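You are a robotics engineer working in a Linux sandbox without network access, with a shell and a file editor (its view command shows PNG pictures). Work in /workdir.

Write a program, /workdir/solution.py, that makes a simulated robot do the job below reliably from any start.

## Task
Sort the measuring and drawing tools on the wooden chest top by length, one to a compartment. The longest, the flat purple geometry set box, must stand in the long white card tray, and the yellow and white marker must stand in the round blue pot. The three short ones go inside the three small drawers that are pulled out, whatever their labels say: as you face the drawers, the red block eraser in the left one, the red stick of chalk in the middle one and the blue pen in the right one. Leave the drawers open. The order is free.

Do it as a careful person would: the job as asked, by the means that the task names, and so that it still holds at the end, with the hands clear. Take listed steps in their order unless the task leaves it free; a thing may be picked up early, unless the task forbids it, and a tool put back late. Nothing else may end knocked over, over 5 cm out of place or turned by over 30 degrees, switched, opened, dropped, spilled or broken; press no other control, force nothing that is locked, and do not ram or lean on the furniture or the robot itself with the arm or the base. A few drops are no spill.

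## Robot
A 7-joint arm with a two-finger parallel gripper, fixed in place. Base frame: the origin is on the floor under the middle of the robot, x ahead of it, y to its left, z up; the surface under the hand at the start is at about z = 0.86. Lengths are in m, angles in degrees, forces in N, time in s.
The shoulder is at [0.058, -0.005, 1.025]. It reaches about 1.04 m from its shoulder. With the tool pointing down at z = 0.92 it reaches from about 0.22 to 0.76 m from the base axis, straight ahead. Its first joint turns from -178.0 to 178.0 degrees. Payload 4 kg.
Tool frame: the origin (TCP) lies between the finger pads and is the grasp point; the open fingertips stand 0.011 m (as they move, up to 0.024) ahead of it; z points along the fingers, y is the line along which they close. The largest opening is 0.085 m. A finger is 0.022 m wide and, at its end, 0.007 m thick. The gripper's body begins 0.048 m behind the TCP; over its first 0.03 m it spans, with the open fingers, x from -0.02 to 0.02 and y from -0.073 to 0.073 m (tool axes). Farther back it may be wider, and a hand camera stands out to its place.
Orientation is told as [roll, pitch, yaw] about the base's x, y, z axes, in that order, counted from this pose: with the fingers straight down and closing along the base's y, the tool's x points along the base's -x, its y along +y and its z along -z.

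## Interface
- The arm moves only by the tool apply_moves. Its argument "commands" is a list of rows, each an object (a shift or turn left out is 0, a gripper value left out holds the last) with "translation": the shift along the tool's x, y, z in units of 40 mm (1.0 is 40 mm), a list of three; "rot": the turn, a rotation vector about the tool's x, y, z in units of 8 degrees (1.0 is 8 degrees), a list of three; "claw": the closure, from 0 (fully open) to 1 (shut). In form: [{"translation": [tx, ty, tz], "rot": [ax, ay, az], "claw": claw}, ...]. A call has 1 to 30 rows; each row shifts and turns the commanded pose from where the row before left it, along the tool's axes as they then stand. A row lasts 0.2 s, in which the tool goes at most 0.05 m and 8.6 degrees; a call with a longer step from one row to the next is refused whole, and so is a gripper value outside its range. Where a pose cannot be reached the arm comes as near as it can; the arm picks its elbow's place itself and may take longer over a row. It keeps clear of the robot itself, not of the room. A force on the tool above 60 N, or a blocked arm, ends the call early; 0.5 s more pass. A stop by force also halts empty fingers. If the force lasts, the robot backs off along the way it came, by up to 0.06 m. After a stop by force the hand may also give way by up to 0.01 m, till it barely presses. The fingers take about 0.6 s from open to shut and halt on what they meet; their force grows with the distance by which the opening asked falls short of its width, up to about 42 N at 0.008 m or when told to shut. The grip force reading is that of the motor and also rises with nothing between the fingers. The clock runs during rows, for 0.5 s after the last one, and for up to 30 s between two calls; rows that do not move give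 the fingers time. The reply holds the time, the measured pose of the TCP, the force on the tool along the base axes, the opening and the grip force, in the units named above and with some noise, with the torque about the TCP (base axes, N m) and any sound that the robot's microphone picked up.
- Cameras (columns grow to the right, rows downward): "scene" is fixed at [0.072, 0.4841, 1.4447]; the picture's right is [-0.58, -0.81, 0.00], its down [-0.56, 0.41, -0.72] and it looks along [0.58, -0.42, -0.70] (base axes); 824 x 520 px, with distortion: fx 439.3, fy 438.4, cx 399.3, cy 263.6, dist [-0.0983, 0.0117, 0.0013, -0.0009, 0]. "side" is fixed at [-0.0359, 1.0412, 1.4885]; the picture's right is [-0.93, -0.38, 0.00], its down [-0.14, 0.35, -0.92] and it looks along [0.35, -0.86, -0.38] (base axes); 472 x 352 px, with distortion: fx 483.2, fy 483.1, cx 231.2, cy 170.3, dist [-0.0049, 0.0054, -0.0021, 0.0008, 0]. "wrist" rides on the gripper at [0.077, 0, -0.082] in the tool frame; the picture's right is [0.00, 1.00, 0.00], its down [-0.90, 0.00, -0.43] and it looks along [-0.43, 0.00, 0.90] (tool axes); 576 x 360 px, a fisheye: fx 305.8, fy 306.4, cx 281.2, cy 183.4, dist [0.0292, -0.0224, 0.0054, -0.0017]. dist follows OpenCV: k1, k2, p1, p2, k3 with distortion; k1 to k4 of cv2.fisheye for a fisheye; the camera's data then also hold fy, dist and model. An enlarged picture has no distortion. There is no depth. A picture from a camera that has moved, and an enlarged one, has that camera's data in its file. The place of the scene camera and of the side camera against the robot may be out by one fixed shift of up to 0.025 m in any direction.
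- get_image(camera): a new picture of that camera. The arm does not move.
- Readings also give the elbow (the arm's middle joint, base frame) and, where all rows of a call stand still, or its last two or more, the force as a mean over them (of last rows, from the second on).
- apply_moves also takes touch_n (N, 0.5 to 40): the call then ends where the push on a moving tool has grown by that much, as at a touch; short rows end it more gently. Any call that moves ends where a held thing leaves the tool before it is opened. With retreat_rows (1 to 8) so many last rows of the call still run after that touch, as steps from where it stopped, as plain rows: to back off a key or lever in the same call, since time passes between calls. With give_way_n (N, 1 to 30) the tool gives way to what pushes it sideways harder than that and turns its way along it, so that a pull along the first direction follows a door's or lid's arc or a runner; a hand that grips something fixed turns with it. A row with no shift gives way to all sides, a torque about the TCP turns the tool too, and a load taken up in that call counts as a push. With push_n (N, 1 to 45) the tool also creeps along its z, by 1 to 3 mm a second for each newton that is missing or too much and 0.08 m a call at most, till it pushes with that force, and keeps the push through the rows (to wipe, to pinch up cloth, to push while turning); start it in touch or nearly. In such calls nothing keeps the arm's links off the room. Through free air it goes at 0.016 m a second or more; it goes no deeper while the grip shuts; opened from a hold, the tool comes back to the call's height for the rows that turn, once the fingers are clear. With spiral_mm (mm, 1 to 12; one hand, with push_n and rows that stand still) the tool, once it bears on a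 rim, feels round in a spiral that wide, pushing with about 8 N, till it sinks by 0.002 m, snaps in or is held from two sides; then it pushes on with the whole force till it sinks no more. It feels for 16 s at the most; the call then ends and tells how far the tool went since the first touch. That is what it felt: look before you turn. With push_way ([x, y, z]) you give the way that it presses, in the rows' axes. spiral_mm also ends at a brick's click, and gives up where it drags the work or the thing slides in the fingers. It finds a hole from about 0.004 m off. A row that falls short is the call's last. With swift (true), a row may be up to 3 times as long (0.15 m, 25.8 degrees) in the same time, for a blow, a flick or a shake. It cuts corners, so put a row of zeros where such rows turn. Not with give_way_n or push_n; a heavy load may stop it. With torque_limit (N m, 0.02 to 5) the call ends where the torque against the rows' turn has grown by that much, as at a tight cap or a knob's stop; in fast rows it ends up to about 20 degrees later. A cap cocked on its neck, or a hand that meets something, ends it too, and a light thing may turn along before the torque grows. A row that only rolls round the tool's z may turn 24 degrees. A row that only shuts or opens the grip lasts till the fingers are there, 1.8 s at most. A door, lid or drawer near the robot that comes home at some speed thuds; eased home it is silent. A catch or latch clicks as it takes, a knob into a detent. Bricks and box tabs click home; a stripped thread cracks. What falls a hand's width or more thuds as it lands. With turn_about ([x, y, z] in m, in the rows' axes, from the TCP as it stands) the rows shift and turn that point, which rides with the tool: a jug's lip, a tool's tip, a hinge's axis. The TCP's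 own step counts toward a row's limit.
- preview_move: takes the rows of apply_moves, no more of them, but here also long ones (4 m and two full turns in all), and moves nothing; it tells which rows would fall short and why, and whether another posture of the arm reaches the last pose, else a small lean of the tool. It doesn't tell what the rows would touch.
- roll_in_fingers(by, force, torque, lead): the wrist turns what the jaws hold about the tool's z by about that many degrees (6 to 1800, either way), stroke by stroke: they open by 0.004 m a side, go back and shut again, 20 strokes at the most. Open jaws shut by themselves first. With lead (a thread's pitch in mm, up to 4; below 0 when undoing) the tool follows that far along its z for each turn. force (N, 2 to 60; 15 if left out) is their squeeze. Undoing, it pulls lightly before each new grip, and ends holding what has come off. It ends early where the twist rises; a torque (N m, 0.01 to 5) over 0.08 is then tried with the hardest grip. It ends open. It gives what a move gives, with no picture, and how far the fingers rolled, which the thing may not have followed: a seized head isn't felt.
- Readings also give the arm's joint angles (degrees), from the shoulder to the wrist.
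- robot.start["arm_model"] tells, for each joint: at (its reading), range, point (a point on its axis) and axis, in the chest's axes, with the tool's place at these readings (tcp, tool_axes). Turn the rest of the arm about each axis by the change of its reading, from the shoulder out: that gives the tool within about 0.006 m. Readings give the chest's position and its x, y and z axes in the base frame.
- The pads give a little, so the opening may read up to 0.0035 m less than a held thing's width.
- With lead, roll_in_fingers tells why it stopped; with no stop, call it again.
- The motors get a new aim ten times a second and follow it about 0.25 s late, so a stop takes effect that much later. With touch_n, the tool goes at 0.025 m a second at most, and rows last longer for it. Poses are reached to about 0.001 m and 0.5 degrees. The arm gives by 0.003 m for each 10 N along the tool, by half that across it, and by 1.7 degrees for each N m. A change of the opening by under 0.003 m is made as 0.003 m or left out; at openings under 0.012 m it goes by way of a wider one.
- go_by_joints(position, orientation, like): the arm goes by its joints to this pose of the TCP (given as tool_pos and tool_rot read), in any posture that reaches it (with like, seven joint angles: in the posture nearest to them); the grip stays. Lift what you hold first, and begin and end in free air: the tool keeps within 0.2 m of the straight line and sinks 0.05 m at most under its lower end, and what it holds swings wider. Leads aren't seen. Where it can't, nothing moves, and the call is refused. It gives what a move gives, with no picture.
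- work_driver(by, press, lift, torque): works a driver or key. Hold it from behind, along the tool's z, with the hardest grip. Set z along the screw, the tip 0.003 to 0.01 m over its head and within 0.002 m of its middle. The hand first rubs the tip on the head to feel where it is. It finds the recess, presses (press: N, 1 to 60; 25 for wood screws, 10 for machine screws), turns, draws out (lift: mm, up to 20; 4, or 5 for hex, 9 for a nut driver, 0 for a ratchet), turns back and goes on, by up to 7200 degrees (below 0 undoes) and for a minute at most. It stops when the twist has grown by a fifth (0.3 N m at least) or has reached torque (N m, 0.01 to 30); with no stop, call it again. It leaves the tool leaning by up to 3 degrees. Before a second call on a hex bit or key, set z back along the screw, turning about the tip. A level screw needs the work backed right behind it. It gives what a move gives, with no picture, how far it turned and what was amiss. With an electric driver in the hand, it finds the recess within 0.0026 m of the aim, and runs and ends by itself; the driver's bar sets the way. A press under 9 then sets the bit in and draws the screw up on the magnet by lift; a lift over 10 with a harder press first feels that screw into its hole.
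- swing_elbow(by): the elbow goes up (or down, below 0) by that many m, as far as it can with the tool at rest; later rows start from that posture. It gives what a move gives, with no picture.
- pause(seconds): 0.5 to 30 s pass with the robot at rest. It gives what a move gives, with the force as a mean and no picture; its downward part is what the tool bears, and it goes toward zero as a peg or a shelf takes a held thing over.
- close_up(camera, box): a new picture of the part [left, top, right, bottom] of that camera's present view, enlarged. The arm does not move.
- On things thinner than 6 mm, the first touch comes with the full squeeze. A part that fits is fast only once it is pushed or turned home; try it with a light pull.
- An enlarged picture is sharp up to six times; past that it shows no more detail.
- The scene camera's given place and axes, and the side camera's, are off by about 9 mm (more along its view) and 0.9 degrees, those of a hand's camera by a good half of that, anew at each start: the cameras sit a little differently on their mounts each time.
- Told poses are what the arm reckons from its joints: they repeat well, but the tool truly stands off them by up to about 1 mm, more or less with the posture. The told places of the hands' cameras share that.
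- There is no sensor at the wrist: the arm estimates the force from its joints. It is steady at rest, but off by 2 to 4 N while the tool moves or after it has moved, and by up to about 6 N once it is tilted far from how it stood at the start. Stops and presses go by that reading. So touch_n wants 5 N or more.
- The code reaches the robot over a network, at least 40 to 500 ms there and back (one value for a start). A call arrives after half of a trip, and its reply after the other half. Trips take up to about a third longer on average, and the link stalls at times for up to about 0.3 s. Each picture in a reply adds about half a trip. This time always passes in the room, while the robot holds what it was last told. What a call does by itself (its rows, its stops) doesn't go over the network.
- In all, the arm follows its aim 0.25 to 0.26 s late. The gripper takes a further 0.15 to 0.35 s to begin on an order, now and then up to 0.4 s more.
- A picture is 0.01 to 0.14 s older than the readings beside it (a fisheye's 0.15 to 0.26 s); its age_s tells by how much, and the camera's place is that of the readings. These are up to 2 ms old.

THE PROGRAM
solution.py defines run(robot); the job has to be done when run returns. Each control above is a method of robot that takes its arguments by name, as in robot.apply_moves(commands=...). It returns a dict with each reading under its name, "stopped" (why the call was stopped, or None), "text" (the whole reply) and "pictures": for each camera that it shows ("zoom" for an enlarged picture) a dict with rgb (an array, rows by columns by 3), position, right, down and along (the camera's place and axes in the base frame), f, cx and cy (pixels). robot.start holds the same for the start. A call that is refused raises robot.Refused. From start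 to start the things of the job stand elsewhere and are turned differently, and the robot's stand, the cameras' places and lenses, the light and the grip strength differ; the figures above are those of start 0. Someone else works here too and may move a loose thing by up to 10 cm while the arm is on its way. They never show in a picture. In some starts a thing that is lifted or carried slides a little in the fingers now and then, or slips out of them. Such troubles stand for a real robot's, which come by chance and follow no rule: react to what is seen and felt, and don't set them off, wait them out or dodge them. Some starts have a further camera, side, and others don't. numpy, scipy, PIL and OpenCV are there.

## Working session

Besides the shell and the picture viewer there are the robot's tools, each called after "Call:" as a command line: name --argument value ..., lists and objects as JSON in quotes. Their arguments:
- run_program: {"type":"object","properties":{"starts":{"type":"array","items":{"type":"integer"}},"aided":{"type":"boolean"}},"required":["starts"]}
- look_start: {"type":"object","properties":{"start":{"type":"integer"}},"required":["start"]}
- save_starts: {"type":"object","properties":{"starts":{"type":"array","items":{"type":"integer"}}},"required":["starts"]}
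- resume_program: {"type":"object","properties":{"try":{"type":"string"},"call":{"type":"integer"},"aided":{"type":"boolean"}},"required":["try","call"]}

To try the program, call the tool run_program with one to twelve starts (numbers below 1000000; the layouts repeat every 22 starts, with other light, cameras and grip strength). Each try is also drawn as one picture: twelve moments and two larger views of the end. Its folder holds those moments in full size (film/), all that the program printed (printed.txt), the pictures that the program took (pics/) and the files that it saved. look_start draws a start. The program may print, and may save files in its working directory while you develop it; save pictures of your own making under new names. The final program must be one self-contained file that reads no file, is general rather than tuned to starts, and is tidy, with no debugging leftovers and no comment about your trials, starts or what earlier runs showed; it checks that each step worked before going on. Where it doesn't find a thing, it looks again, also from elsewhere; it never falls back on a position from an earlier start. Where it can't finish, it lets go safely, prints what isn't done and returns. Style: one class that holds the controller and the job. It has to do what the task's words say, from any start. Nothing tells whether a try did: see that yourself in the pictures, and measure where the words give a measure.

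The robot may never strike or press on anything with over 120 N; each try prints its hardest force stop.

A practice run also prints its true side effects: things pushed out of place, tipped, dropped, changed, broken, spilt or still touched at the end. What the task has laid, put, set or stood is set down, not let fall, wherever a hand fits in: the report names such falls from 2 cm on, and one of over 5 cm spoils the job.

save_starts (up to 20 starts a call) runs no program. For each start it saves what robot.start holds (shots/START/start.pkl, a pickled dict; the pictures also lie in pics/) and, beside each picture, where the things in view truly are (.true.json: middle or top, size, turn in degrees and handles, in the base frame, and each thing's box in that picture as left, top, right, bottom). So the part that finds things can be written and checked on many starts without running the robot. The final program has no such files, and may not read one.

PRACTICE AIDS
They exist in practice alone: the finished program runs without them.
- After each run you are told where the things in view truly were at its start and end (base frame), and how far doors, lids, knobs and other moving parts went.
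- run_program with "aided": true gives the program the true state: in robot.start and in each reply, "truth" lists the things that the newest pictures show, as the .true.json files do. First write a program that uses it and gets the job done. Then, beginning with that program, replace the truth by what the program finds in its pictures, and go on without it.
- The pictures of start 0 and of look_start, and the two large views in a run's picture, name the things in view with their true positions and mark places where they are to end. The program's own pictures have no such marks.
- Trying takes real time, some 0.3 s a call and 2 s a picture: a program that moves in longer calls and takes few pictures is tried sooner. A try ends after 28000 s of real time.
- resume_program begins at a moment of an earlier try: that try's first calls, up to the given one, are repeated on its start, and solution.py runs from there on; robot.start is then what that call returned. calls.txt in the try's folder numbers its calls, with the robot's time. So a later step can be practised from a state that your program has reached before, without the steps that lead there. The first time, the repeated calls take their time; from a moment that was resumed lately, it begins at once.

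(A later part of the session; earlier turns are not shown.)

Call:
run_program --starts '[322,323,324,325,326,327,328,329,330,331,332]'

```text
start 322: the program ran to its end; ended at 785 s after 299 calls; force stops 0; side effects: none; picture: runs/040_start322/film.png
truly, at the start (base frame, m): geometry set middle [0.38, -0.45, 0.872], turned 0.0 degrees; display tray middle [0.54, -0.445, 0.895], turned 95.0 degrees; red chalk middle [0.51, -0.206, 0.865], turned -173.0 degrees; red pompom drawer top [0.637, -0.083, 0.871], turned -90.0 degrees; red eraser middle [0.48, -0.099, 0.865], turned 70.0 degrees; red eraser drawer top [0.637, 0.042, 0.871], turned -90.0 degrees; marker middle [0.377, 0.104, 0.866], turned 92.0 degrees; blue pen pot middle [0.424, 0.319, 0.91], turned -97.0 degrees; blue pen middle [0.43, -0.146, 0.864], turned -171.0 degrees; red chalk drawer top [0.637, -0.208, 0.871], turned -90.0 degrees
truly, at the end (base frame, m): geometry set middle [0.541, -0.445, 0.964], turned -85.0 degrees; display tray middle [0.54, -0.446, 0.895], turned 95.0 degrees; red chalk middle [0.61, -0.083, 0.876], turned -90.0 degrees; red pompom drawer top [0.637, -0.083, 0.871], turned -90.0 degrees; red eraser middle [0.602, 0.042, 0.877], turned 90.0 degrees; red eraser drawer top [0.637, 0.042, 0.871], turned -90.0 degrees; marker middle [0.421, 0.338, 0.937], turned -147.0 degrees; blue pen pot middle [0.424, 0.319, 0.91], turned -97.0 degrees; blue pen middle [0.64, -0.195, 0.876], turned 114.0 degrees; red chalk drawer top [0.637, -0.208, 0.871], turned -90.0 degrees; pink eraser drawer middle [0.734, 0.042, 1.188], slid to 0.0 (shut 0.0, open 0.12); white eraser drawer middle [0.734, 0.042, 1.263], slid to 0.0 (shut 0.0, open 0.12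); pink pompom drawer middle [0.734, -0.083, 1.188], slid to 0.0 (shut 0.0, open 0.12); yellow eraser drawer middle [0.734, 0.042, 1.113], slid to 0.0 (shut 0.0, open 0.12); white pompom drawer middle [0.734, -0.083, 1.263], slid to 0.0 (shut 0.0, open 0.12); yellow pompom drawer middle [0.734, -0.083, 1.113], slid to 0.0 (shut 0.0, open 0.12)
truly, parts that move: yellow chalk drawer slides from 0 (shut) to 120 (open) mm: 0 at the start, 0 to 0 on the way, 0 at the end; pink chalk drawer slides from 0 (shut) to 120 (open) mm: 0 at the start, 0 to 0 on the way, 0 at the end; yellow magnet drawer slides from 0 (shut) to 120 (open) mm: 0 at the start, 0 to 0 on the way, 0 at the end; green chalk drawer slides from 0 (shut) to 120 (open) mm: 0 at the start, 0 to 0 on the way, 0 at the end; pink magnet drawer slides from 0 (shut) to 120 (open) mm: 0 at the start, 0 to 0 on the way, 0 at the end; green magnet drawer slides from 0 (shut) to 120 (open) mm: 0 at the start, 0 to 0 on the way, 0 at the end; white chalk drawer slides from 0 (shut) to 120 (open) mm: 0 at the start, 0 to 0 on the way, 0 at the end; yellow eraser drawer slides from 0 (shut) to 120 (open) mm: 0 at the start, 0 to 0 on the way, 0 at the end
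Trying again: the chalk is not where it was.

start 323: the program ran to its end; ended at 621 s after 287 calls; force stops 0; side effects: none; picture: runs/040_start323/film.png
truly, at the start (base frame, m): geometry set middle [0.587, -0.049, 0.872], turned 45.0 degrees; display tray middle [0.807, 0.008, 0.895], turned 142.0 degrees; red chalk middle [0.483, 0.196, 0.865], turned -54.0 degrees; red pompom drawer top [0.508, 0.392, 0.871], turned -45.0 degrees; red eraser middle [0.393, 0.249, 0.865], turned 144.0 degrees; red eraser drawer top [0.42, 0.48, 0.871], turned -45.0 degrees; marker middle [0.24, 0.587, 0.866], turned 22.0 degrees; blue pen pot middle [0.102, 0.446, 0.91], turned -170.0 degrees; blue pen middle [0.335, 0.154, 0.864], turned -137.0 degrees; red chalk drawer top [0.597, 0.304, 0.871], turned -45.0 degrees; pink pompom drawer middle [0.577, 0.461, 1.188], slid to 0.0 (shut 0.0, open 0.12); yellow pompom drawer middle [0.577, 0.461, 1.113], slid to 0.0 (shut 0.0, open 0.12); pink chalk drawer middle [0.666, 0.373, 1.188], slid to 0.0 (shut 0.0, open 0.12); yellow chalk drawer middle [0.666, 0.373, 1.113], slid to 0.0 (shut 0.0, open 0.12); white pompom drawer middle [0.577, 0.461, 1.263], slid to 0.0 (shut 0.0, open 0.12); green pompom drawer middle [0.577, 0.461, 1.038], slid to 0.0 (shut 0.0, open 0.12)
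truly, at the end (base frame, m): geometry set middle [0.804, 0.009, 0.964], turned -27.0 degrees; display tray middle [0.808, 0.008, 0.895], turned 142.0 degrees; red chalk middle [0.486, 0.374, 0.876], turned -45.0 degrees; red pompom drawer top [0.509, 0.392, 0.871], turned -45.0 degrees; red eraser middle [0.4, 0.459, 0.877], turned 135.0 degrees; red eraser drawer top [0.42, 0.48, 0.871], turned -45.0 degrees; marker middle [0.083, 0.458, 0.938], turned -106.0 degrees; blue pen pot middle [0.102, 0.446, 0.91], turned -170.0 degrees; blue pen middle [0.588, 0.312, 0.876], turned 159.0 degrees; red chalk drawer top [0.597, 0.304, 0.871], turned -45.0 degrees; pink eraser drawer middle [0.489, 0.549, 1.188], slid to 0.0 (shut 0.0, open 0.12); white eraser drawer middle [0.489, 0.549, 1.263], slid to 0.0 (shut 0.0, open 0.12); pink pompom drawer middle [0.577, 0.461, 1.188], slid to 0.0 (shut 0.0, open 0.12); yellow eraser drawer middle [0.489, 0.549, 1.113], slid to 0.0 (shut 0.0, open 0.12); white pompom drawer middle [0.577, 0.461, 1.263], slid to 0.0 (shut 0.0, open 0.12); yellow pompom drawer middle [0.577, 0.461, 1.113], slid to 0.0 (shut 0.0, open 0.12)
truly, parts that move: pink pompom drawer slides from 0 (shut) to 120 (open) mm: 0 at the start, 0 to 0 on the way, 0 at the end; yellow pompom drawer slides from 0 (shut) to 120 (open) mm: 0 at the start, 0 to 0 on the way, 0 at the end; pink chalk drawer slides from 0 (shut) to 120 (open) mm: 0 at the start, 0 to 0 on the way, 0 at the end; yellow chalk drawer slides from 0 (shut) to 120 (open) mm: 0 at the start, 0 to 0 on the way, 0 at the end; white pompom drawer slides from 0 (shut) to 120 (open) mm: 0 at the start, 0 to 0 on the way, 0 at the end; green pompom drawer slides from 0 (shut) to 120 (open) mm: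 0 at the start, 0 to 0 on the way, 0 at the end; white chalk drawer slides from 0 (shut) to 120 (open) mm: 0 at the start, 0 to 0 on the way, 0 at the end; green chalk drawer slides from 0 (shut) to 120 (open) mm: 0 at the start, 0 to 0 on the way, 0 at the end
Trying again: the marker slipped out of the fingers.
Trying again: the marker slipped out of the fingers.
Skipping a look: there is no clear route for the arm.

start 324: the program ran to its end; ended at 624 s after 283 calls; force stops 0; side effects: none; picture: runs/040_start324/film.png
truly, at the start (base frame, m): geometry set middle [0.587, -0.12, 0.872], turned 45.0 degrees; display tray middle [0.725, 0.019, 0.895], turned 139.0 degrees; red chalk middle [0.477, 0.136, 0.865], turned 36.0 degrees; red pompom drawer top [0.509, 0.321, 0.871], turned -45.0 degrees; red eraser middle [0.368, 0.278, 0.865], turned -142.0 degrees; red eraser drawer top [0.42, 0.41, 0.871], turned -45.0 degrees; marker middle [0.24, 0.491, 0.866], turned 57.0 degrees; blue pen pot middle [0.105, 0.368, 0.91], turned 58.0 degrees; blue pen middle [0.317, 0.177, 0.864], turned -7.0 degrees; red chalk drawer top [0.597, 0.233, 0.871], turned -45.0 degrees; pink eraser drawer middle [0.489, 0.479, 1.188], slid to 0.0 (shut 0.0, open 0.12); white eraser drawer middle [0.489, 0.479, 1.263], slid to 0.0 (shut 0.0, open 0.12); yellow eraser drawer middle [0.489, 0.479, 1.113], slid to 0.0 (shut 0.0, open 0.12); pink peg drawer middle [0.401, 0.567, 1.188], slid to 0.0 (shut 0.0, open 0.12); white peg drawer middle [0.401, 0.567, 1.263], slid to 0.0 (shut 0.0, open 0.12); yellow peg drawer middle [0.401, 0.567, 1.113], slid to 0.0 (shut 0.0, open 0.12)
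truly, at the end (base frame, m): geometry set middle [0.727, 0.019, 0.964], turned -29.0 degrees; display tray middle [0.726, 0.019, 0.895], turned 139.0 degrees; red chalk middle [0.488, 0.302, 0.876], turned -45.0 degrees; red pompom drawer top [0.509, 0.321, 0.871], turned -45.0 degrees; red eraser middle [0.399, 0.39, 0.877], turned -45.0 degrees; red eraser drawer top [0.42, 0.41, 0.871], turned -45.0 degrees; marker middle [0.087, 0.379, 0.937], turned 68.0 degrees; blue pen pot middle [0.105, 0.368, 0.91], turned 58.0 degrees; blue pen middle [0.586, 0.245, 0.876], turned 158.0 degrees; red chalk drawer top [0.597, 0.233, 0.871], turned -45.0 degrees; pink eraser drawer middle [0.489, 0.479, 1.188], slid to 0.0 (shut 0.0, open 0.12); white eraser drawer middle [0.489, 0.479, 1.263], slid to 0.0 (shut 0.0, open 0.12); yellow eraser drawer middle [0.489, 0.479, 1.113], slid to 0.0 (shut 0.0, open 0.12); pink peg drawer middle [0.401, 0.567, 1.188], slid to 0.0 (shut 0.0, open 0.12); white peg drawer middle [0.401, 0.567, 1.263], slid to 0.0 (shut 0.0, open 0.12); pink pompom drawer middle [0.578, 0.39, 1.188], slid to 0.0 (shut 0.0, open 0.12)
truly, parts that move: pink eraser drawer slides from 0 (shut) to 120 (open) mm: 0 at the start, 0 to 0 on the way, 0 at the end; white eraser drawer slides from 0 (shut) to 120 (open) mm: 0 at the start, 0 to 0 on the way, 0 at the end; yellow eraser drawer slides from 0 (shut) to 120 (open) mm: 0 at the start, 0 to 0 on the way, 0 at the end; pink peg drawer slides from 0 (shut) to 120 (open) mm: 0 at the start, 0 to 0 on the way, 0 at the end; white peg drawer slides from 0 (shut) to 120 (open) mm: 0 at the start, 0 to 0 on the way, 0 at the end; yellow peg drawer slides from 0 (shut) to 120 (open) mm: 0 at the start, 0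 to 0 on the way, 0 at the end; pink pompom drawer slides from 0 (shut) to 120 (open) mm: 0 at the start, 0 to 0 on the way, 0 at the end; yellow pompom drawer slides from 0 (shut) to 120 (open) mm: 0 at the start, 0 to 0 on the way, 0 at the end
Skipping a look: there is no clear route for the arm.

start 325: the program ran to its end; ended at 621 s after 274 calls; force stops 0; side effects: none; picture: runs/040_start325/film.png
truly, at the start (base frame, m): geometry set middle [0.622, -0.014, 0.872], turned 45.0 degrees; display tray middle [0.827, 0.019, 0.895], turned -29.0 degrees; red chalk middle [0.476, 0.292, 0.865], turned 50.0 degrees; red pompom drawer top [0.544, 0.427, 0.871], turned -45.0 degrees; red eraser middle [0.399, 0.337, 0.865], turned -169.0 degrees; red eraser drawer top [0.455, 0.516, 0.871], turned -45.0 degrees; marker middle [0.204, 0.332, 0.866], turned -134.0 degrees; blue pen pot middle [0.305, 0.499, 0.91], turned 7.0 degrees; blue pen middle [0.344, 0.217, 0.864], turned 65.0 degrees; red chalk drawer top [0.632, 0.339, 0.871], turned -45.0 degrees; green thread reel middle [0.141, 0.636, 0.878], turned -45.0 degrees; red eraser drawer middle [0.439, 0.5, 0.888], slid to 0.12 (shut 0.0, open 0.12)
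truly, at the end (base frame, m): geometry set middle [0.828, 0.019, 0.964], turned -29.0 degrees; display tray middle [0.828, 0.019, 0.895], turned -29.0 degrees; red chalk middle [0.524, 0.409, 0.876], turned 134.0 degrees; red pompom drawer top [0.544, 0.427, 0.871], turned -45.0 degrees; red eraser middle [0.431, 0.489, 0.877], turned -45.0 degrees; red eraser drawer top [0.455, 0.516, 0.871], turned -45.0 degrees; marker middle [0.319, 0.516, 0.938], turned -41.0 degrees; blue pen pot middle [0.305, 0.499, 0.91], turned 7.0 degrees; blue pen middle [0.622, 0.344, 0.876], turned -21.0 degrees; red chalk drawer top [0.632, 0.339, 0.871], turned -45.0 degrees; pink eraser drawer middle [0.524, 0.585, 1.188], slid to 0.0 (shut 0.0, open 0.12); white eraser drawer middle [0.524, 0.585, 1.263], slid to 0.0 (shut 0.0, open 0.12); pink pompom drawer middle [0.613, 0.496, 1.188], slid to 0.0 (shut 0.0, open 0.12); yellow eraser drawer middle [0.524, 0.585, 1.113], slid to 0.0 (shut 0.0, open 0.12); white pompom drawer middle [0.613, 0.496, 1.263], slid to 0.0 (shut 0.0, open 0.12); yellow pompom drawer middle [0.613, 0.496, 1.113], slid to 0.0 (shut 0.0, open 0.12)
truly, parts that move: red eraser drawer slides from 0 (shut) to 120 (open) mm: 120 at the start, 120 to 120 on the way, 120 at the end; yellow peg drawer slides from 0 (shut) to 120 (open) mm: 0 at the start, 0 to 0 on the way, 0 at the end; pink peg drawer slides from 0 (shut) to 120 (open) mm: 0 at the start, 0 to 0 on the way, 0 at the end; yellow bell drawer slides from 0 (shut) to 120 (open) mm: 0 at the start, 0 to 0 on the way, 0 at the end; green peg drawer slides from 0 (shut) to 120 (open) mm: 0 at the start, 0 to 0 on the way, 0 at the end; pink bell drawer slides from 0 (shut) to 120 (open) mm: 0 at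 the start, 0 to 0 on the way, 0 at the end; white peg drawer slides from 0 (shut) to 120 (open) mm: 0 at the start, 0 to 0 on the way, 0 at the end; yellow chalk drawer slides from 0 (shut) to 120 (open) mm: 0 at the start, 0 to 0 on the way, 0 at the end
Trying again: the pen slipped out of the fingers.

start 326: the program ran to its end; ended at 918 s after 380 calls; force stops 0; side effects: none; picture: runs/040_start326/film.png
truly, at the start (base frame, m): geometry set middle [0.587, -0.049, 0.872], turned 45.0 degrees; display tray middle [0.648, 0.1, 0.895], turned -49.0 degrees; red chalk middle [0.472, 0.214, 0.865], turned 130.0 degrees; red pompom drawer top [0.509, 0.392, 0.871], turned -45.0 degrees; red eraser middle [0.35, 0.334, 0.865], turned 19.0 degrees; red eraser drawer top [0.42, 0.48, 0.871], turned -45.0 degrees; marker middle [0.223, 0.343, 0.866], turned -141.0 degrees; blue pen pot middle [0.057, 0.45, 0.91], turned 101.0 degrees; blue pen middle [0.371, 0.197, 0.864], turned 115.0 degrees; red chalk drawer top [0.597, 0.303, 0.871], turned -45.0 degrees; red pompom drawer middle [0.493, 0.376, 0.888], slid to 0.12 (shut 0.0, open 0.12); red chalk drawer middle [0.581, 0.288, 0.888], slid to 0.12 (shut 0.0, open 0.12); pink pompom drawer middle [0.578, 0.461, 1.188], slid to 0.0 (shut 0.0, open 0.12); yellow pompom drawer middle [0.578, 0.461, 1.113], slid to 0.0 (shut 0.0, open 0.12); pink chalk drawer middle [0.666, 0.372, 1.188], slid to 0.0 (shut 0.0, open 0.12); yellow chalk drawer middle [0.666, 0.372, 1.113], slid to 0.0 (shut 0.0, open 0.12)
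truly, at the end (base frame, m): geometry set middle [0.652, 0.098, 0.964], turned -38.0 degrees; display tray middle [0.648, 0.1, 0.895], turned -49.0 degrees; red chalk middle [0.493, 0.371, 0.876], turned 135.0 degrees; red pompom drawer top [0.509, 0.392, 0.871], turned -45.0 degrees; red eraser middle [0.402, 0.461, 0.877], turned -45.0 degrees; red eraser drawer top [0.42, 0.48, 0.871], turned -45.0 degrees; marker middle [0.041, 0.465, 0.938], turned 36.0 degrees; blue pen pot middle [0.057, 0.451, 0.91], turned 101.0 degrees; blue pen middle [0.59, 0.308, 0.876], turned 160.0 degrees; red chalk drawer top [0.597, 0.304, 0.871], turned -45.0 degrees; pink eraser drawer middle [0.489, 0.549, 1.188], slid to 0.0 (shut 0.0, open 0.12); white eraser drawer middle [0.489, 0.549, 1.263], slid to 0.0 (shut 0.0, open 0.12); pink pompom drawer middle [0.578, 0.461, 1.188], slid to 0.0 (shut 0.0, open 0.12); yellow eraser drawer middle [0.489, 0.549, 1.113], slid to 0.0 (shut 0.0, open 0.12); white pompom drawer middle [0.578, 0.461, 1.263], slid to 0.0 (shut 0.0, open 0.12); yellow pompom drawer middle [0.578, 0.461, 1.113], slid to 0.0 (shut 0.0, open 0.12)
truly, parts that move: red pompom drawer slides from 0 (shut) to 120 (open) mm: 120 at the start, 120 to 120 on the way, 120 at the end; red chalk drawer slides from 0 (shut) to 120 (open) mm: 120 at the start, 119.8 to 120 on the way, 119.8 at the end; pink pompom drawer slides from 0 (shut) to 120 (open) mm: 0 at the start, 0 to 0 on the way, 0 at the end; yellow pompom drawer slides from 0 (shut) to 120 (open) mm: 0 at the start, 0 to 0 on the way, 0 at the end; pink chalk drawer slides from 0 (shut) to 120 (open) mm: 0 at the start, 0 to 0 on the way, 0 at the end; yellow chalk drawer slides from 0 (shut) to 120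 (open) mm: 0 at the start, 0 to 0 on the way, 0 at the end; green chalk drawer slides from 0 (shut) to 120 (open) mm: 0 at the start, 0 to 0 on the way, 0 at the end; yellow magnet drawer slides from 0 (shut) to 120 (open) mm: 0 at the start, 0 to 0 on the way, 0 at the end
Trying again: the pen slipped out of the fingers.
Trying again: the marker slipped out of the fingers.
Trying again: the marker slipped out of the fingers.
Trying again: the marker slipped out of the fingers.
Skipping a look: there is no clear route for the arm.

start 327: the program ran to its end; ended at 684 s after 264 calls; force stops 0; side effects: none; picture: runs/040_start327/film.png
truly, at the start (base frame, m): geometry set middle [0.622, -0.014, 0.872], turned 45.0 degrees; display tray middle [0.766, 0.11, 0.895], turned -43.0 degrees; red chalk middle [0.49, 0.222, 0.865], turned -60.0 degrees; red pompom drawer top [0.544, 0.427, 0.871], turned -45.0 degrees; red eraser middle [0.387, 0.371, 0.865], turned -51.0 degrees; red eraser drawer top [0.455, 0.516, 0.871], turned -45.0 degrees; marker middle [0.103, 0.461, 0.866], turned 26.0 degrees; blue pen pot middle [0.283, 0.504, 0.91], turned 134.0 degrees; blue pen middle [0.357, 0.231, 0.864], turned 129.0 degrees; red chalk drawer top [0.632, 0.339, 0.871], turned -45.0 degrees; red chalk drawer middle [0.616, 0.323, 0.888], slid to 0.12 (shut 0.0, open 0.12); red pompom drawer middle [0.528, 0.412, 0.888], slid to 0.12 (shut 0.0, open 0.12)
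truly, at the end (base frame, m): geometry set middle [0.769, 0.108, 0.964], turned -31.0 degrees; display tray middle [0.766, 0.11, 0.895], turned -43.0 degrees; red chalk middle [0.525, 0.408, 0.876], turned -45.0 degrees; red pompom drawer top [0.544, 0.427, 0.871], turned -45.0 degrees; red eraser middle [0.43, 0.491, 0.877], turned -45.0 degrees; red eraser drawer top [0.455, 0.516, 0.871], turned -45.0 degrees; marker middle [0.284, 0.525, 0.937], turned 176.0 degrees; blue pen pot middle [0.283, 0.503, 0.91], turned 134.0 degrees; blue pen middle [0.635, 0.327, 0.876], turned -70.0 degrees; red chalk drawer top [0.632, 0.339, 0.871], turned -45.0 degrees; pink eraser drawer middle [0.524, 0.585, 1.188], slid to 0.0 (shut 0.0, open 0.12); white eraser drawer middle [0.524, 0.585, 1.263], slid to 0.0 (shut 0.0, open 0.12); pink pompom drawer middle [0.613, 0.496, 1.188], slid to 0.0 (shut 0.0, open 0.12); yellow eraser drawer middle [0.524, 0.585, 1.113], slid to 0.0 (shut 0.0, open 0.12); white pompom drawer middle [0.613, 0.496, 1.263], slid to 0.0 (shut 0.0, open 0.12); yellow pompom drawer middle [0.613, 0.496, 1.113], slid to 0.0 (shut 0.0, open 0.12)
truly, parts that move: red chalk drawer slides from 0 (shut) to 120 (open) mm: 120 at the start, 119.9 to 120 on the way, 119.9 at the end; red pompom drawer slides from 0 (shut) to 120 (open) mm: 120 at the start, 120 to 120 on the way, 120 at the end; white magnet drawer slides from 0 (shut) to 120 (open) mm: 0 at the start, 0 to 0 on the way, 0 at the end; pink magnet drawer slides from 0 (shut) to 120 (open) mm: 0 at the start, 0 to 0 on the way, 0 at the end; black magnet drawer slides from 0 (shut) to 120 (open) mm: 0 at the start, 0 to 0 on the way, 0 at the end; white chalk drawer slides from 0 (shut) to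 120 (open) mm: 0 at the start, 0 to 0 on the way, 0 at the end; pink chalk drawer slides from 0 (shut) to 120 (open) mm: 0 at the start, 0 to 0 on the way, 0 at the end; yellow magnet drawer slides from 0 (shut) to 120 (open) mm: 0 at the start, 0 to 0 on the way, 0 at the end
Trying again: the eraser slipped out of the fingers.

start 328: the program ran to its end; ended at 752 s after 292 calls; force stops 0; side effects: none; picture: runs/040_start328/film.png
truly, at the start (base frame, m): geometry set middle [0.552, -0.085, 0.872], turned 45.0 degrees; display tray middle [0.669, 0.042, 0.895], turned 173.0 degrees; red chalk middle [0.453, 0.185, 0.865], turned 70.0 degrees; red pompom drawer top [0.473, 0.357, 0.871], turned -45.0 degrees; red eraser middle [0.385, 0.237, 0.865], turned -50.0 degrees; red eraser drawer top [0.385, 0.445, 0.871], turned -45.0 degrees; marker middle [0.202, 0.361, 0.866], turned -1.0 degrees; blue pen pot middle [0.015, 0.426, 0.91], turned -92.0 degrees; blue pen middle [0.366, 0.172, 0.864], turned -136.0 degrees; red chalk drawer top [0.562, 0.268, 0.871], turned -45.0 degrees; pink pompom drawer middle [0.542, 0.426, 1.188], slid to 0.0 (shut 0.0, open 0.12); white pompom drawer middle [0.542, 0.426, 1.263], slid to 0.0 (shut 0.0, open 0.12); pink eraser drawer middle [0.454, 0.514, 1.188], slid to 0.0 (shut 0.0, open 0.12); white eraser drawer middle [0.454, 0.514, 1.263], slid to 0.0 (shut 0.0, open 0.12); yellow pompom drawer middle [0.542, 0.426, 1.113], slid to 0.0 (shut 0.0, open 0.12); black pompom drawer middle [0.542, 0.426, 1.338], slid to 0.0 (shut 0.0, open 0.12)
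truly, at the end (base frame, m): geometry set middle [0.672, 0.043, 0.964], turned -31.0 degrees; display tray middle [0.669, 0.042, 0.895], turned 173.0 degrees; red chalk middle [0.456, 0.346, 0.876], turned 134.0 degrees; red pompom drawer top [0.474, 0.357, 0.871], turned -45.0 degrees; red eraser middle [0.359, 0.42, 0.877], turned -45.0 degrees; red eraser drawer top [0.385, 0.445, 0.871], turned -45.0 degrees; marker middle [-0.008, 0.425, 0.938], turned 97.0 degrees; blue pen pot middle [0.015, 0.426, 0.91], turned -92.0 degrees; blue pen middle [0.553, 0.278, 0.876], turned 159.0 degrees; red chalk drawer top [0.562, 0.268, 0.871], turned -45.0 degrees; pink eraser drawer middle [0.454, 0.514, 1.188], slid to 0.0 (shut 0.0, open 0.12); white eraser drawer middle [0.454, 0.514, 1.263], slid to 0.0 (shut 0.0, open 0.12); pink pompom drawer middle [0.542, 0.426, 1.188], slid to 0.0 (shut 0.0, open 0.12); yellow eraser drawer middle [0.454, 0.514, 1.113], slid to 0.0 (shut 0.0, open 0.12); white pompom drawer middle [0.542, 0.426, 1.263], slid to 0.0 (shut 0.0, open 0.12); yellow pompom drawer middle [0.542, 0.426, 1.113], slid to 0.0 (shut 0.0, open 0.12)
truly, parts that move: pink pompom drawer slides from 0 (shut) to 120 (open) mm: 0 at the start, 0 to 0 on the way, 0 at the end; white pompom drawer slides from 0 (shut) to 120 (open) mm: 0 at the start, 0 to 0 on the way, 0 at the end; pink eraser drawer slides from 0 (shut) to 120 (open) mm: 0 at the start, 0 to 0 on the way, 0 at the end; white eraser drawer slides from 0 (shut) to 120 (open) mm: 0 at the start, 0 to 0 on the way, 0 at the end; yellow pompom drawer slides from 0 (shut) to 120 (open) mm: 0 at the start, 0 to 0 on the way, 0 at the end; black pompom drawer slides from 0 (shut) to 120 (open) mm: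 0 at the start, 0 to 0 on the way, 0 at the end; pink chalk drawer slides from 0 (shut) to 120 (open) mm: 0 at the start, 0 to 0 on the way, 0 at the end; white chalk drawer slides from 0 (shut) to 120 (open) mm: 0 at the start, 0 to 0 on the way, 0 at the end
Trying again: the eraser is not where it was.
Trying again: the pen slipped out of the fingers.
Skipping a look: there is no clear route for the arm.

start 329: the program ran to its end; ended at 669 s after 270 calls; force stops 0; side effects: none; picture: runs/040_start329/film.png
truly, at the start (base frame, m): geometry set middle [0.552, -0.014, 0.872], turned 45.0 degrees; display tray middle [0.662, 0.136, 0.895], turned 159.0 degrees; red chalk middle [0.42, 0.198, 0.865], turned -118.0 degrees; red pompom drawer top [0.473, 0.427, 0.871], turned -45.0 degrees; red eraser middle [0.359, 0.362, 0.865], turned -112.0 degrees; red eraser drawer top [0.385, 0.516, 0.871], turned -45.0 degrees; marker middle [0.096, 0.366, 0.866], turned -131.0 degrees; blue pen pot middle [0.19, 0.604, 0.91], turned 176.0 degrees; blue pen middle [0.317, 0.238, 0.864], turned 135.0 degrees; green thread reel middle [0.071, 0.636, 0.878], turned -45.0 degrees; red eraser drawer middle [0.369, 0.5, 0.888], slid to 0.12 (shut 0.0, open 0.12); pink peg drawer middle [0.365, 0.673, 1.188], slid to 0.0 (shut 0.0, open 0.12); yellow peg drawer middle [0.365, 0.673, 1.113], slid to 0.0 (shut 0.0, open 0.12); pink eraser drawer middle [0.454, 0.585, 1.188], slid to 0.0 (shut 0.0, open 0.12); yellow eraser drawer middle [0.454, 0.585, 1.113], slid to 0.0 (shut 0.0, open 0.12); white peg drawer middle [0.365, 0.673, 1.263], slid to 0.0 (shut 0.0, open 0.12)
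truly, at the end (base frame, m): geometry set middle [0.665, 0.135, 0.964], turned -21.0 degrees; display tray middle [0.662, 0.136, 0.895], turned 159.0 degrees; red chalk middle [0.455, 0.408, 0.876], turned -45.0 degrees; red pompom drawer top [0.473, 0.427, 0.871], turned -45.0 degrees; red eraser middle [0.367, 0.496, 0.877], turned -45.0 degrees; red eraser drawer top [0.385, 0.516, 0.871], turned -45.0 degrees; marker middle [0.179, 0.622, 0.937], turned 19.0 degrees; blue pen pot middle [0.19, 0.604, 0.91], turned 176.0 degrees; blue pen middle [0.552, 0.343, 0.876], turned -21.0 degrees; red chalk drawer top [0.562, 0.339, 0.871], turned -45.0 degrees; pink pompom drawer middle [0.542, 0.496, 1.188], slid to 0.0 (shut 0.0, open 0.12); pink eraser drawer middle [0.454, 0.585, 1.188], slid to 0.0 (shut 0.0, open 0.12); white pompom drawer middle [0.542, 0.496, 1.263], slid to 0.0 (shut 0.0, open 0.12); white eraser drawer middle [0.454, 0.585, 1.263], slid to 0.0 (shut 0.0, open 0.12); yellow pompom drawer middle [0.542, 0.496, 1.113], slid to 0.0 (shut 0.0, open 0.12); yellow eraser drawer middle [0.454, 0.585, 1.113], slid to 0.0 (shut 0.0, open 0.12)
truly, parts that move: red eraser drawer slides from 0 (shut) to 120 (open) mm: 120 at the start, 120 to 120 on the way, 120 at the end; pink peg drawer slides from 0 (shut) to 120 (open) mm: 0 at the start, 0 to 0 on the way, 0 at the end; yellow peg drawer slides from 0 (shut) to 120 (open) mm: 0 at the start, 0 to 0 on the way, 0 at the end; pink eraser drawer slides from 0 (shut) to 120 (open) mm: 0 at the start, 0 to 0 on the way, 0 at the end; yellow eraser drawer slides from 0 (shut) to 120 (open) mm: 0 at the start, 0 to 0 on the way, 0 at the end; white peg drawer slides from 0 (shut) to 120 (open) mm: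 0 at the start, 0 to 0 on the way, 0 at the end; red pompom drawer slides from 0 (shut) to 120 (open) mm: 120 at the start, 120 to 120 on the way, 120 at the end; red chalk drawer slides from 0 (shut) to 120 (open) mm: 120 at the start, 119.9 to 120 on the way, 119.9 at the end
Skipping a look: there is no clear route for the arm.

start 330: the program ran to its end; ended at 603 s after 238 calls; force stops 0; side effects: none; picture: runs/040_start330/film.png
truly, at the start (base frame, m): geometry set middle [0.33, -0.4, 0.872], turned 0.0 degrees; display tray middle [0.511, -0.355, 0.895], turned -134.0 degrees; red chalk middle [0.425, -0.152, 0.865], turned 63.0 degrees; red eraser middle [0.4, -0.011, 0.865], turned -18.0 degrees; red eraser drawer top [0.587, 0.092, 0.871], turned -90.0 degrees; marker middle [0.399, 0.205, 0.866], turned -80.0 degrees; blue pen pot middle [0.413, 0.315, 0.91], turned 44.0 degrees; blue pen middle [0.323, -0.061, 0.864], turned -98.0 degrees; red chalk drawer top [0.587, -0.158, 0.871], turned -90.0 degrees; red chalk drawer middle [0.564, -0.158, 0.888], slid to 0.12 (shut 0.0, open 0.12)
truly, at the end (base frame, m): geometry set middle [0.511, -0.355, 0.964], turned 21.0 degrees; display tray middle [0.511, -0.355, 0.895], turned -134.0 degrees; red chalk middle [0.558, -0.035, 0.876], turned 91.0 degrees; red pompom drawer top [0.587, -0.033, 0.871], turned -90.0 degrees; red eraser middle [0.557, 0.093, 0.877], turned 90.0 degrees; red eraser drawer top [0.587, 0.092, 0.871], turned -90.0 degrees; marker middle [0.413, 0.337, 0.937], turned -170.0 degrees; blue pen pot middle [0.413, 0.315, 0.91], turned 44.0 degrees; blue pen middle [0.587, -0.143, 0.876], turned 114.0 degrees; red chalk drawer top [0.587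, -0.158, 0.871], turned -90.0 degrees; pink pompom drawer middle [0.684, -0.033, 1.188], slid to 0.0 (shut 0.0, open 0.12); white pompom drawer middle [0.684, -0.033, 1.263], slid to 0.0 (shut 0.0, open 0.12); pink eraser drawer middle [0.684, 0.092, 1.188], slid to 0.0 (shut 0.0, open 0.12); yellow pompom drawer middle [0.684, -0.033, 1.113], slid to 0.0 (shut 0.0, open 0.12); white eraser drawer middle [0.684, 0.092, 1.263], slid to 0.0 (shut 0.0, open 0.12); yellow eraser drawer middle [0.684, 0.092, 1.113], slid to 0.0 (shut 0.0, open 0.12)
truly, parts that move: red chalk drawer slides from 0 (shut) to 120 (open) mm: 120 at the start, 119.9 to 120 on the way, 119.9 at the end; yellow magnet drawer slides from 0 (shut) to 120 (open) mm: 0 at the start, 0 to 0 on the way, 0 at the end; pink magnet drawer slides from 0 (shut) to 120 (open) mm: 0 at the start, 0 to 0 on the way, 0 at the end; yellow chalk drawer slides from 0 (shut) to 120 (open) mm: 0 at the start, 0 to 0 on the way, 0 at the end; green magnet drawer slides from 0 (shut) to 120 (open) mm: 0 at the start, 0 to 0 on the way, 0 at the end; pink chalk drawer slides from 0 (shut) to 120 (open) mm: 0 at the start, 0 to 0 on the way, 0 at the end; green chalk drawer slides from 0 (shut) to 120 (open) mm: 0 at the start, 0 to 0 on the way, 0 at the end; white magnet drawer slides from 0 (shut) to 120 (open) mm: 0 at the start, 0 to 0 on the way, 0 at the end

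start 331: the program ran to its end; ended at 536 s after 241 calls; force stops 0; side effects: none; picture: runs/040_start331/film.png
truly, at the start (base frame, m): geometry set middle [0.587, -0.049, 0.872], turned 45.0 degrees; display tray middle [0.656, 0.136, 0.895], turned -45.0 degrees; red chalk middle [0.448, 0.25, 0.865], turned -100.0 degrees; red pompom drawer top [0.509, 0.392, 0.871], turned -45.0 degrees; red eraser middle [0.289, 0.293, 0.865], turned -175.0 degrees; red eraser drawer top [0.42, 0.48, 0.871], turned -45.0 degrees; marker middle [0.17, 0.363, 0.866], turned -83.0 degrees; blue pen pot middle [0.199, 0.52, 0.91], turned 127.0 degrees; blue pen middle [0.355, 0.18, 0.864], turned 65.0 degrees; red chalk drawer top [0.597, 0.303, 0.871], turned -45.0 degrees; green thread reel middle [0.106, 0.601, 0.878], turned -45.0 degrees; pink peg drawer middle [0.401, 0.638, 1.188], slid to 0.0 (shut 0.0, open 0.12); yellow peg drawer middle [0.401, 0.638, 1.113], slid to 0.0 (shut 0.0, open 0.12); red eraser drawer middle [0.404, 0.464, 0.888], slid to 0.12 (shut 0.0, open 0.12); pink bell drawer middle [0.312, 0.726, 1.188], slid to 0.0 (shut 0.0, open 0.12); yellow bell drawer middle [0.312, 0.726, 1.113], slid to 0.0 (shut 0.0, open 0.12)
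truly, at the end (base frame, m): geometry set middle [0.657, 0.135, 0.964], turned -21.0 degrees; display tray middle [0.656, 0.136, 0.895], turned -45.0 degrees; red chalk middle [0.49, 0.372, 0.876], turned -45.0 degrees; red pompom drawer top [0.509, 0.392, 0.871], turned -45.0 degrees; red eraser middle [0.401, 0.46, 0.877], turned 135.0 degrees; red eraser drawer top [0.42, 0.48, 0.871], turned -45.0 degrees; marker middle [0.185, 0.537, 0.938], turned 46.0 degrees; blue pen pot middle [0.199, 0.52, 0.91], turned 127.0 degrees; blue pen middle [0.586, 0.307, 0.876], turned -21.0 degrees; red chalk drawer top [0.597, 0.304, 0.871], turned -45.0 degrees; pink eraser drawer middle [0.489, 0.549, 1.188], slid to 0.0 (shut 0.0, open 0.12); white eraser drawer middle [0.489, 0.549, 1.263], slid to 0.0 (shut 0.0, open 0.12); pink pompom drawer middle [0.578, 0.461, 1.188], slid to 0.0 (shut 0.0, open 0.12); yellow eraser drawer middle [0.489, 0.549, 1.113], slid to 0.0 (shut 0.0, open 0.12); white pompom drawer middle [0.578, 0.461, 1.263], slid to 0.0 (shut 0.0, open 0.12); yellow pompom drawer middle [0.578, 0.461, 1.113], slid to 0.0 (shut 0.0, open 0.12)
truly, parts that move: pink peg drawer slides from 0 (shut) to 120 (open) mm: 0 at the start, 0 to 0 on the way, 0 at the end; yellow peg drawer slides from 0 (shut) to 120 (open) mm: 0 at the start, 0 to 0 on the way, 0 at the end; red eraser drawer slides from 0 (shut) to 120 (open) mm: 120 at the start, 119.8 to 120 on the way, 119.8 at the end; pink bell drawer slides from 0 (shut) to 120 (open) mm: 0 at the start, 0 to 0 on the way, 0 at the end; yellow bell drawer slides from 0 (shut) to 120 (open) mm: 0 at the start, 0 to 0 on the way, 0 at the end; red pompom drawer slides from 0 (shut) to 120 (open) mm: 120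 at the start, 120 to 120 on the way, 120 at the end; yellow pompom drawer slides from 0 (shut) to 120 (open) mm: 0 at the start, 0 to 0 on the way, 0 at the end; pink pompom drawer slides from 0 (shut) to 120 (open) mm: 0 at the start, 0 to 0 on the way, 0 at the end

start 332: the program ran to its end; ended at 763 s after 298 calls; force stops 0; side effects: none; picture: runs/040_start332/film.png
truly, at the start (base frame, m): geometry set middle [0.622, -0.014, 0.872], turned 45.0 degrees; display tray middle [0.804, 0.056, 0.895], turned -123.0 degrees; red chalk middle [0.493, 0.22, 0.865], turned -129.0 degrees; red pompom drawer top [0.544, 0.427, 0.871], turned -45.0 degrees; red eraser middle [0.443, 0.337, 0.865], turned -163.0 degrees; red eraser drawer top [0.455, 0.516, 0.871], turned -45.0 degrees; marker middle [0.335, 0.361, 0.866], turned -23.0 degrees; blue pen pot middle [0.206, 0.459, 0.91], turned 134.0 degrees; blue pen middle [0.369, 0.214, 0.864], turned -134.0 degrees; red chalk drawer top [0.632, 0.339, 0.871], turned -45.0 degrees; green thread reel middle [0.141, 0.636, 0.878], turned -45.0 degrees; red eraser drawer middle [0.439, 0.5, 0.888], slid to 0.12 (shut 0.0, open 0.12); pink peg drawer middle [0.436, 0.673, 1.188], slid to 0.0 (shut 0.0, open 0.12); yellow peg drawer middle [0.436, 0.673, 1.113], slid to 0.0 (shut 0.0, open 0.12); pink eraser drawer middle [0.524, 0.585, 1.188], slid to 0.0 (shut 0.0, open 0.12); yellow eraser drawer middle [0.524, 0.585, 1.113], slid to 0.0 (shut 0.0, open 0.12)
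truly, at the end (base frame, m): geometry set middle [0.806, 0.053, 0.964], turned 45.0 degrees; display tray middle [0.805, 0.056, 0.895], turned -123.0 degrees; red chalk middle [0.525, 0.408, 0.876], turned -46.0 degrees; red pompom drawer top [0.544, 0.428, 0.871], turned -45.0 degrees; red eraser middle [0.431, 0.491, 0.877], turned -45.0 degrees; red eraser drawer top [0.455, 0.516, 0.871], turned -45.0 degrees; marker middle [0.191, 0.475, 0.937], turned -148.0 degrees; blue pen pot middle [0.206, 0.459, 0.91], turned 134.0 degrees; blue pen middle [0.627, 0.35, 0.876], turned -20.0 degrees; red chalk drawer top [0.632, 0.339, 0.871], turned -45.0 degrees; pink eraser drawer middle [0.524, 0.585, 1.188], slid to 0.0 (shut 0.0, open 0.12); white eraser drawer middle [0.524, 0.585, 1.263], slid to 0.0 (shut 0.0, open 0.12); pink pompom drawer middle [0.613, 0.496, 1.188], slid to 0.0 (shut 0.0, open 0.12); yellow eraser drawer middle [0.524, 0.585, 1.113], slid to 0.0 (shut 0.0, open 0.12); white pompom drawer middle [0.613, 0.496, 1.263], slid to 0.0 (shut 0.0, open 0.12); yellow pompom drawer middle [0.613, 0.496, 1.113], slid to 0.0 (shut 0.0, open 0.12)
truly, parts that move: red eraser drawer slides from 0 (shut) to 120 (open) mm: 120 at the start, 119.9 to 120 on the way, 119.9 at the end; pink peg drawer slides from 0 (shut) to 120 (open) mm: 0 at the start, 0 to 0 on the way, 0 at the end; yellow peg drawer slides from 0 (shut) to 120 (open) mm: 0 at the start, 0 to 0 on the way, 0 at the end; pink eraser drawer slides from 0 (shut) to 120 (open) mm: 0 at the start, 0 to 0 on the way, 0 at the end; yellow eraser drawer slides from 0 (shut) to 120 (open) mm: 0 at the start, 0 to 0 on the way, 0 at the end; red pompom drawer slides from 0 (shut) to 120 (open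) mm: 120 at the start, 119.8 to 120 on the way, 119.8 at the end; green eraser drawer slides from 0 (shut) to 120 (open) mm: 0 at the start, 0 to 0 on the way, 0 at the end; yellow pompom drawer slides from 0 (shut) to 120 (open) mm: 0 at the start, 0 to 0 on the way, 0 at the end
Trying again: the pen slipped out of the fingers.
```

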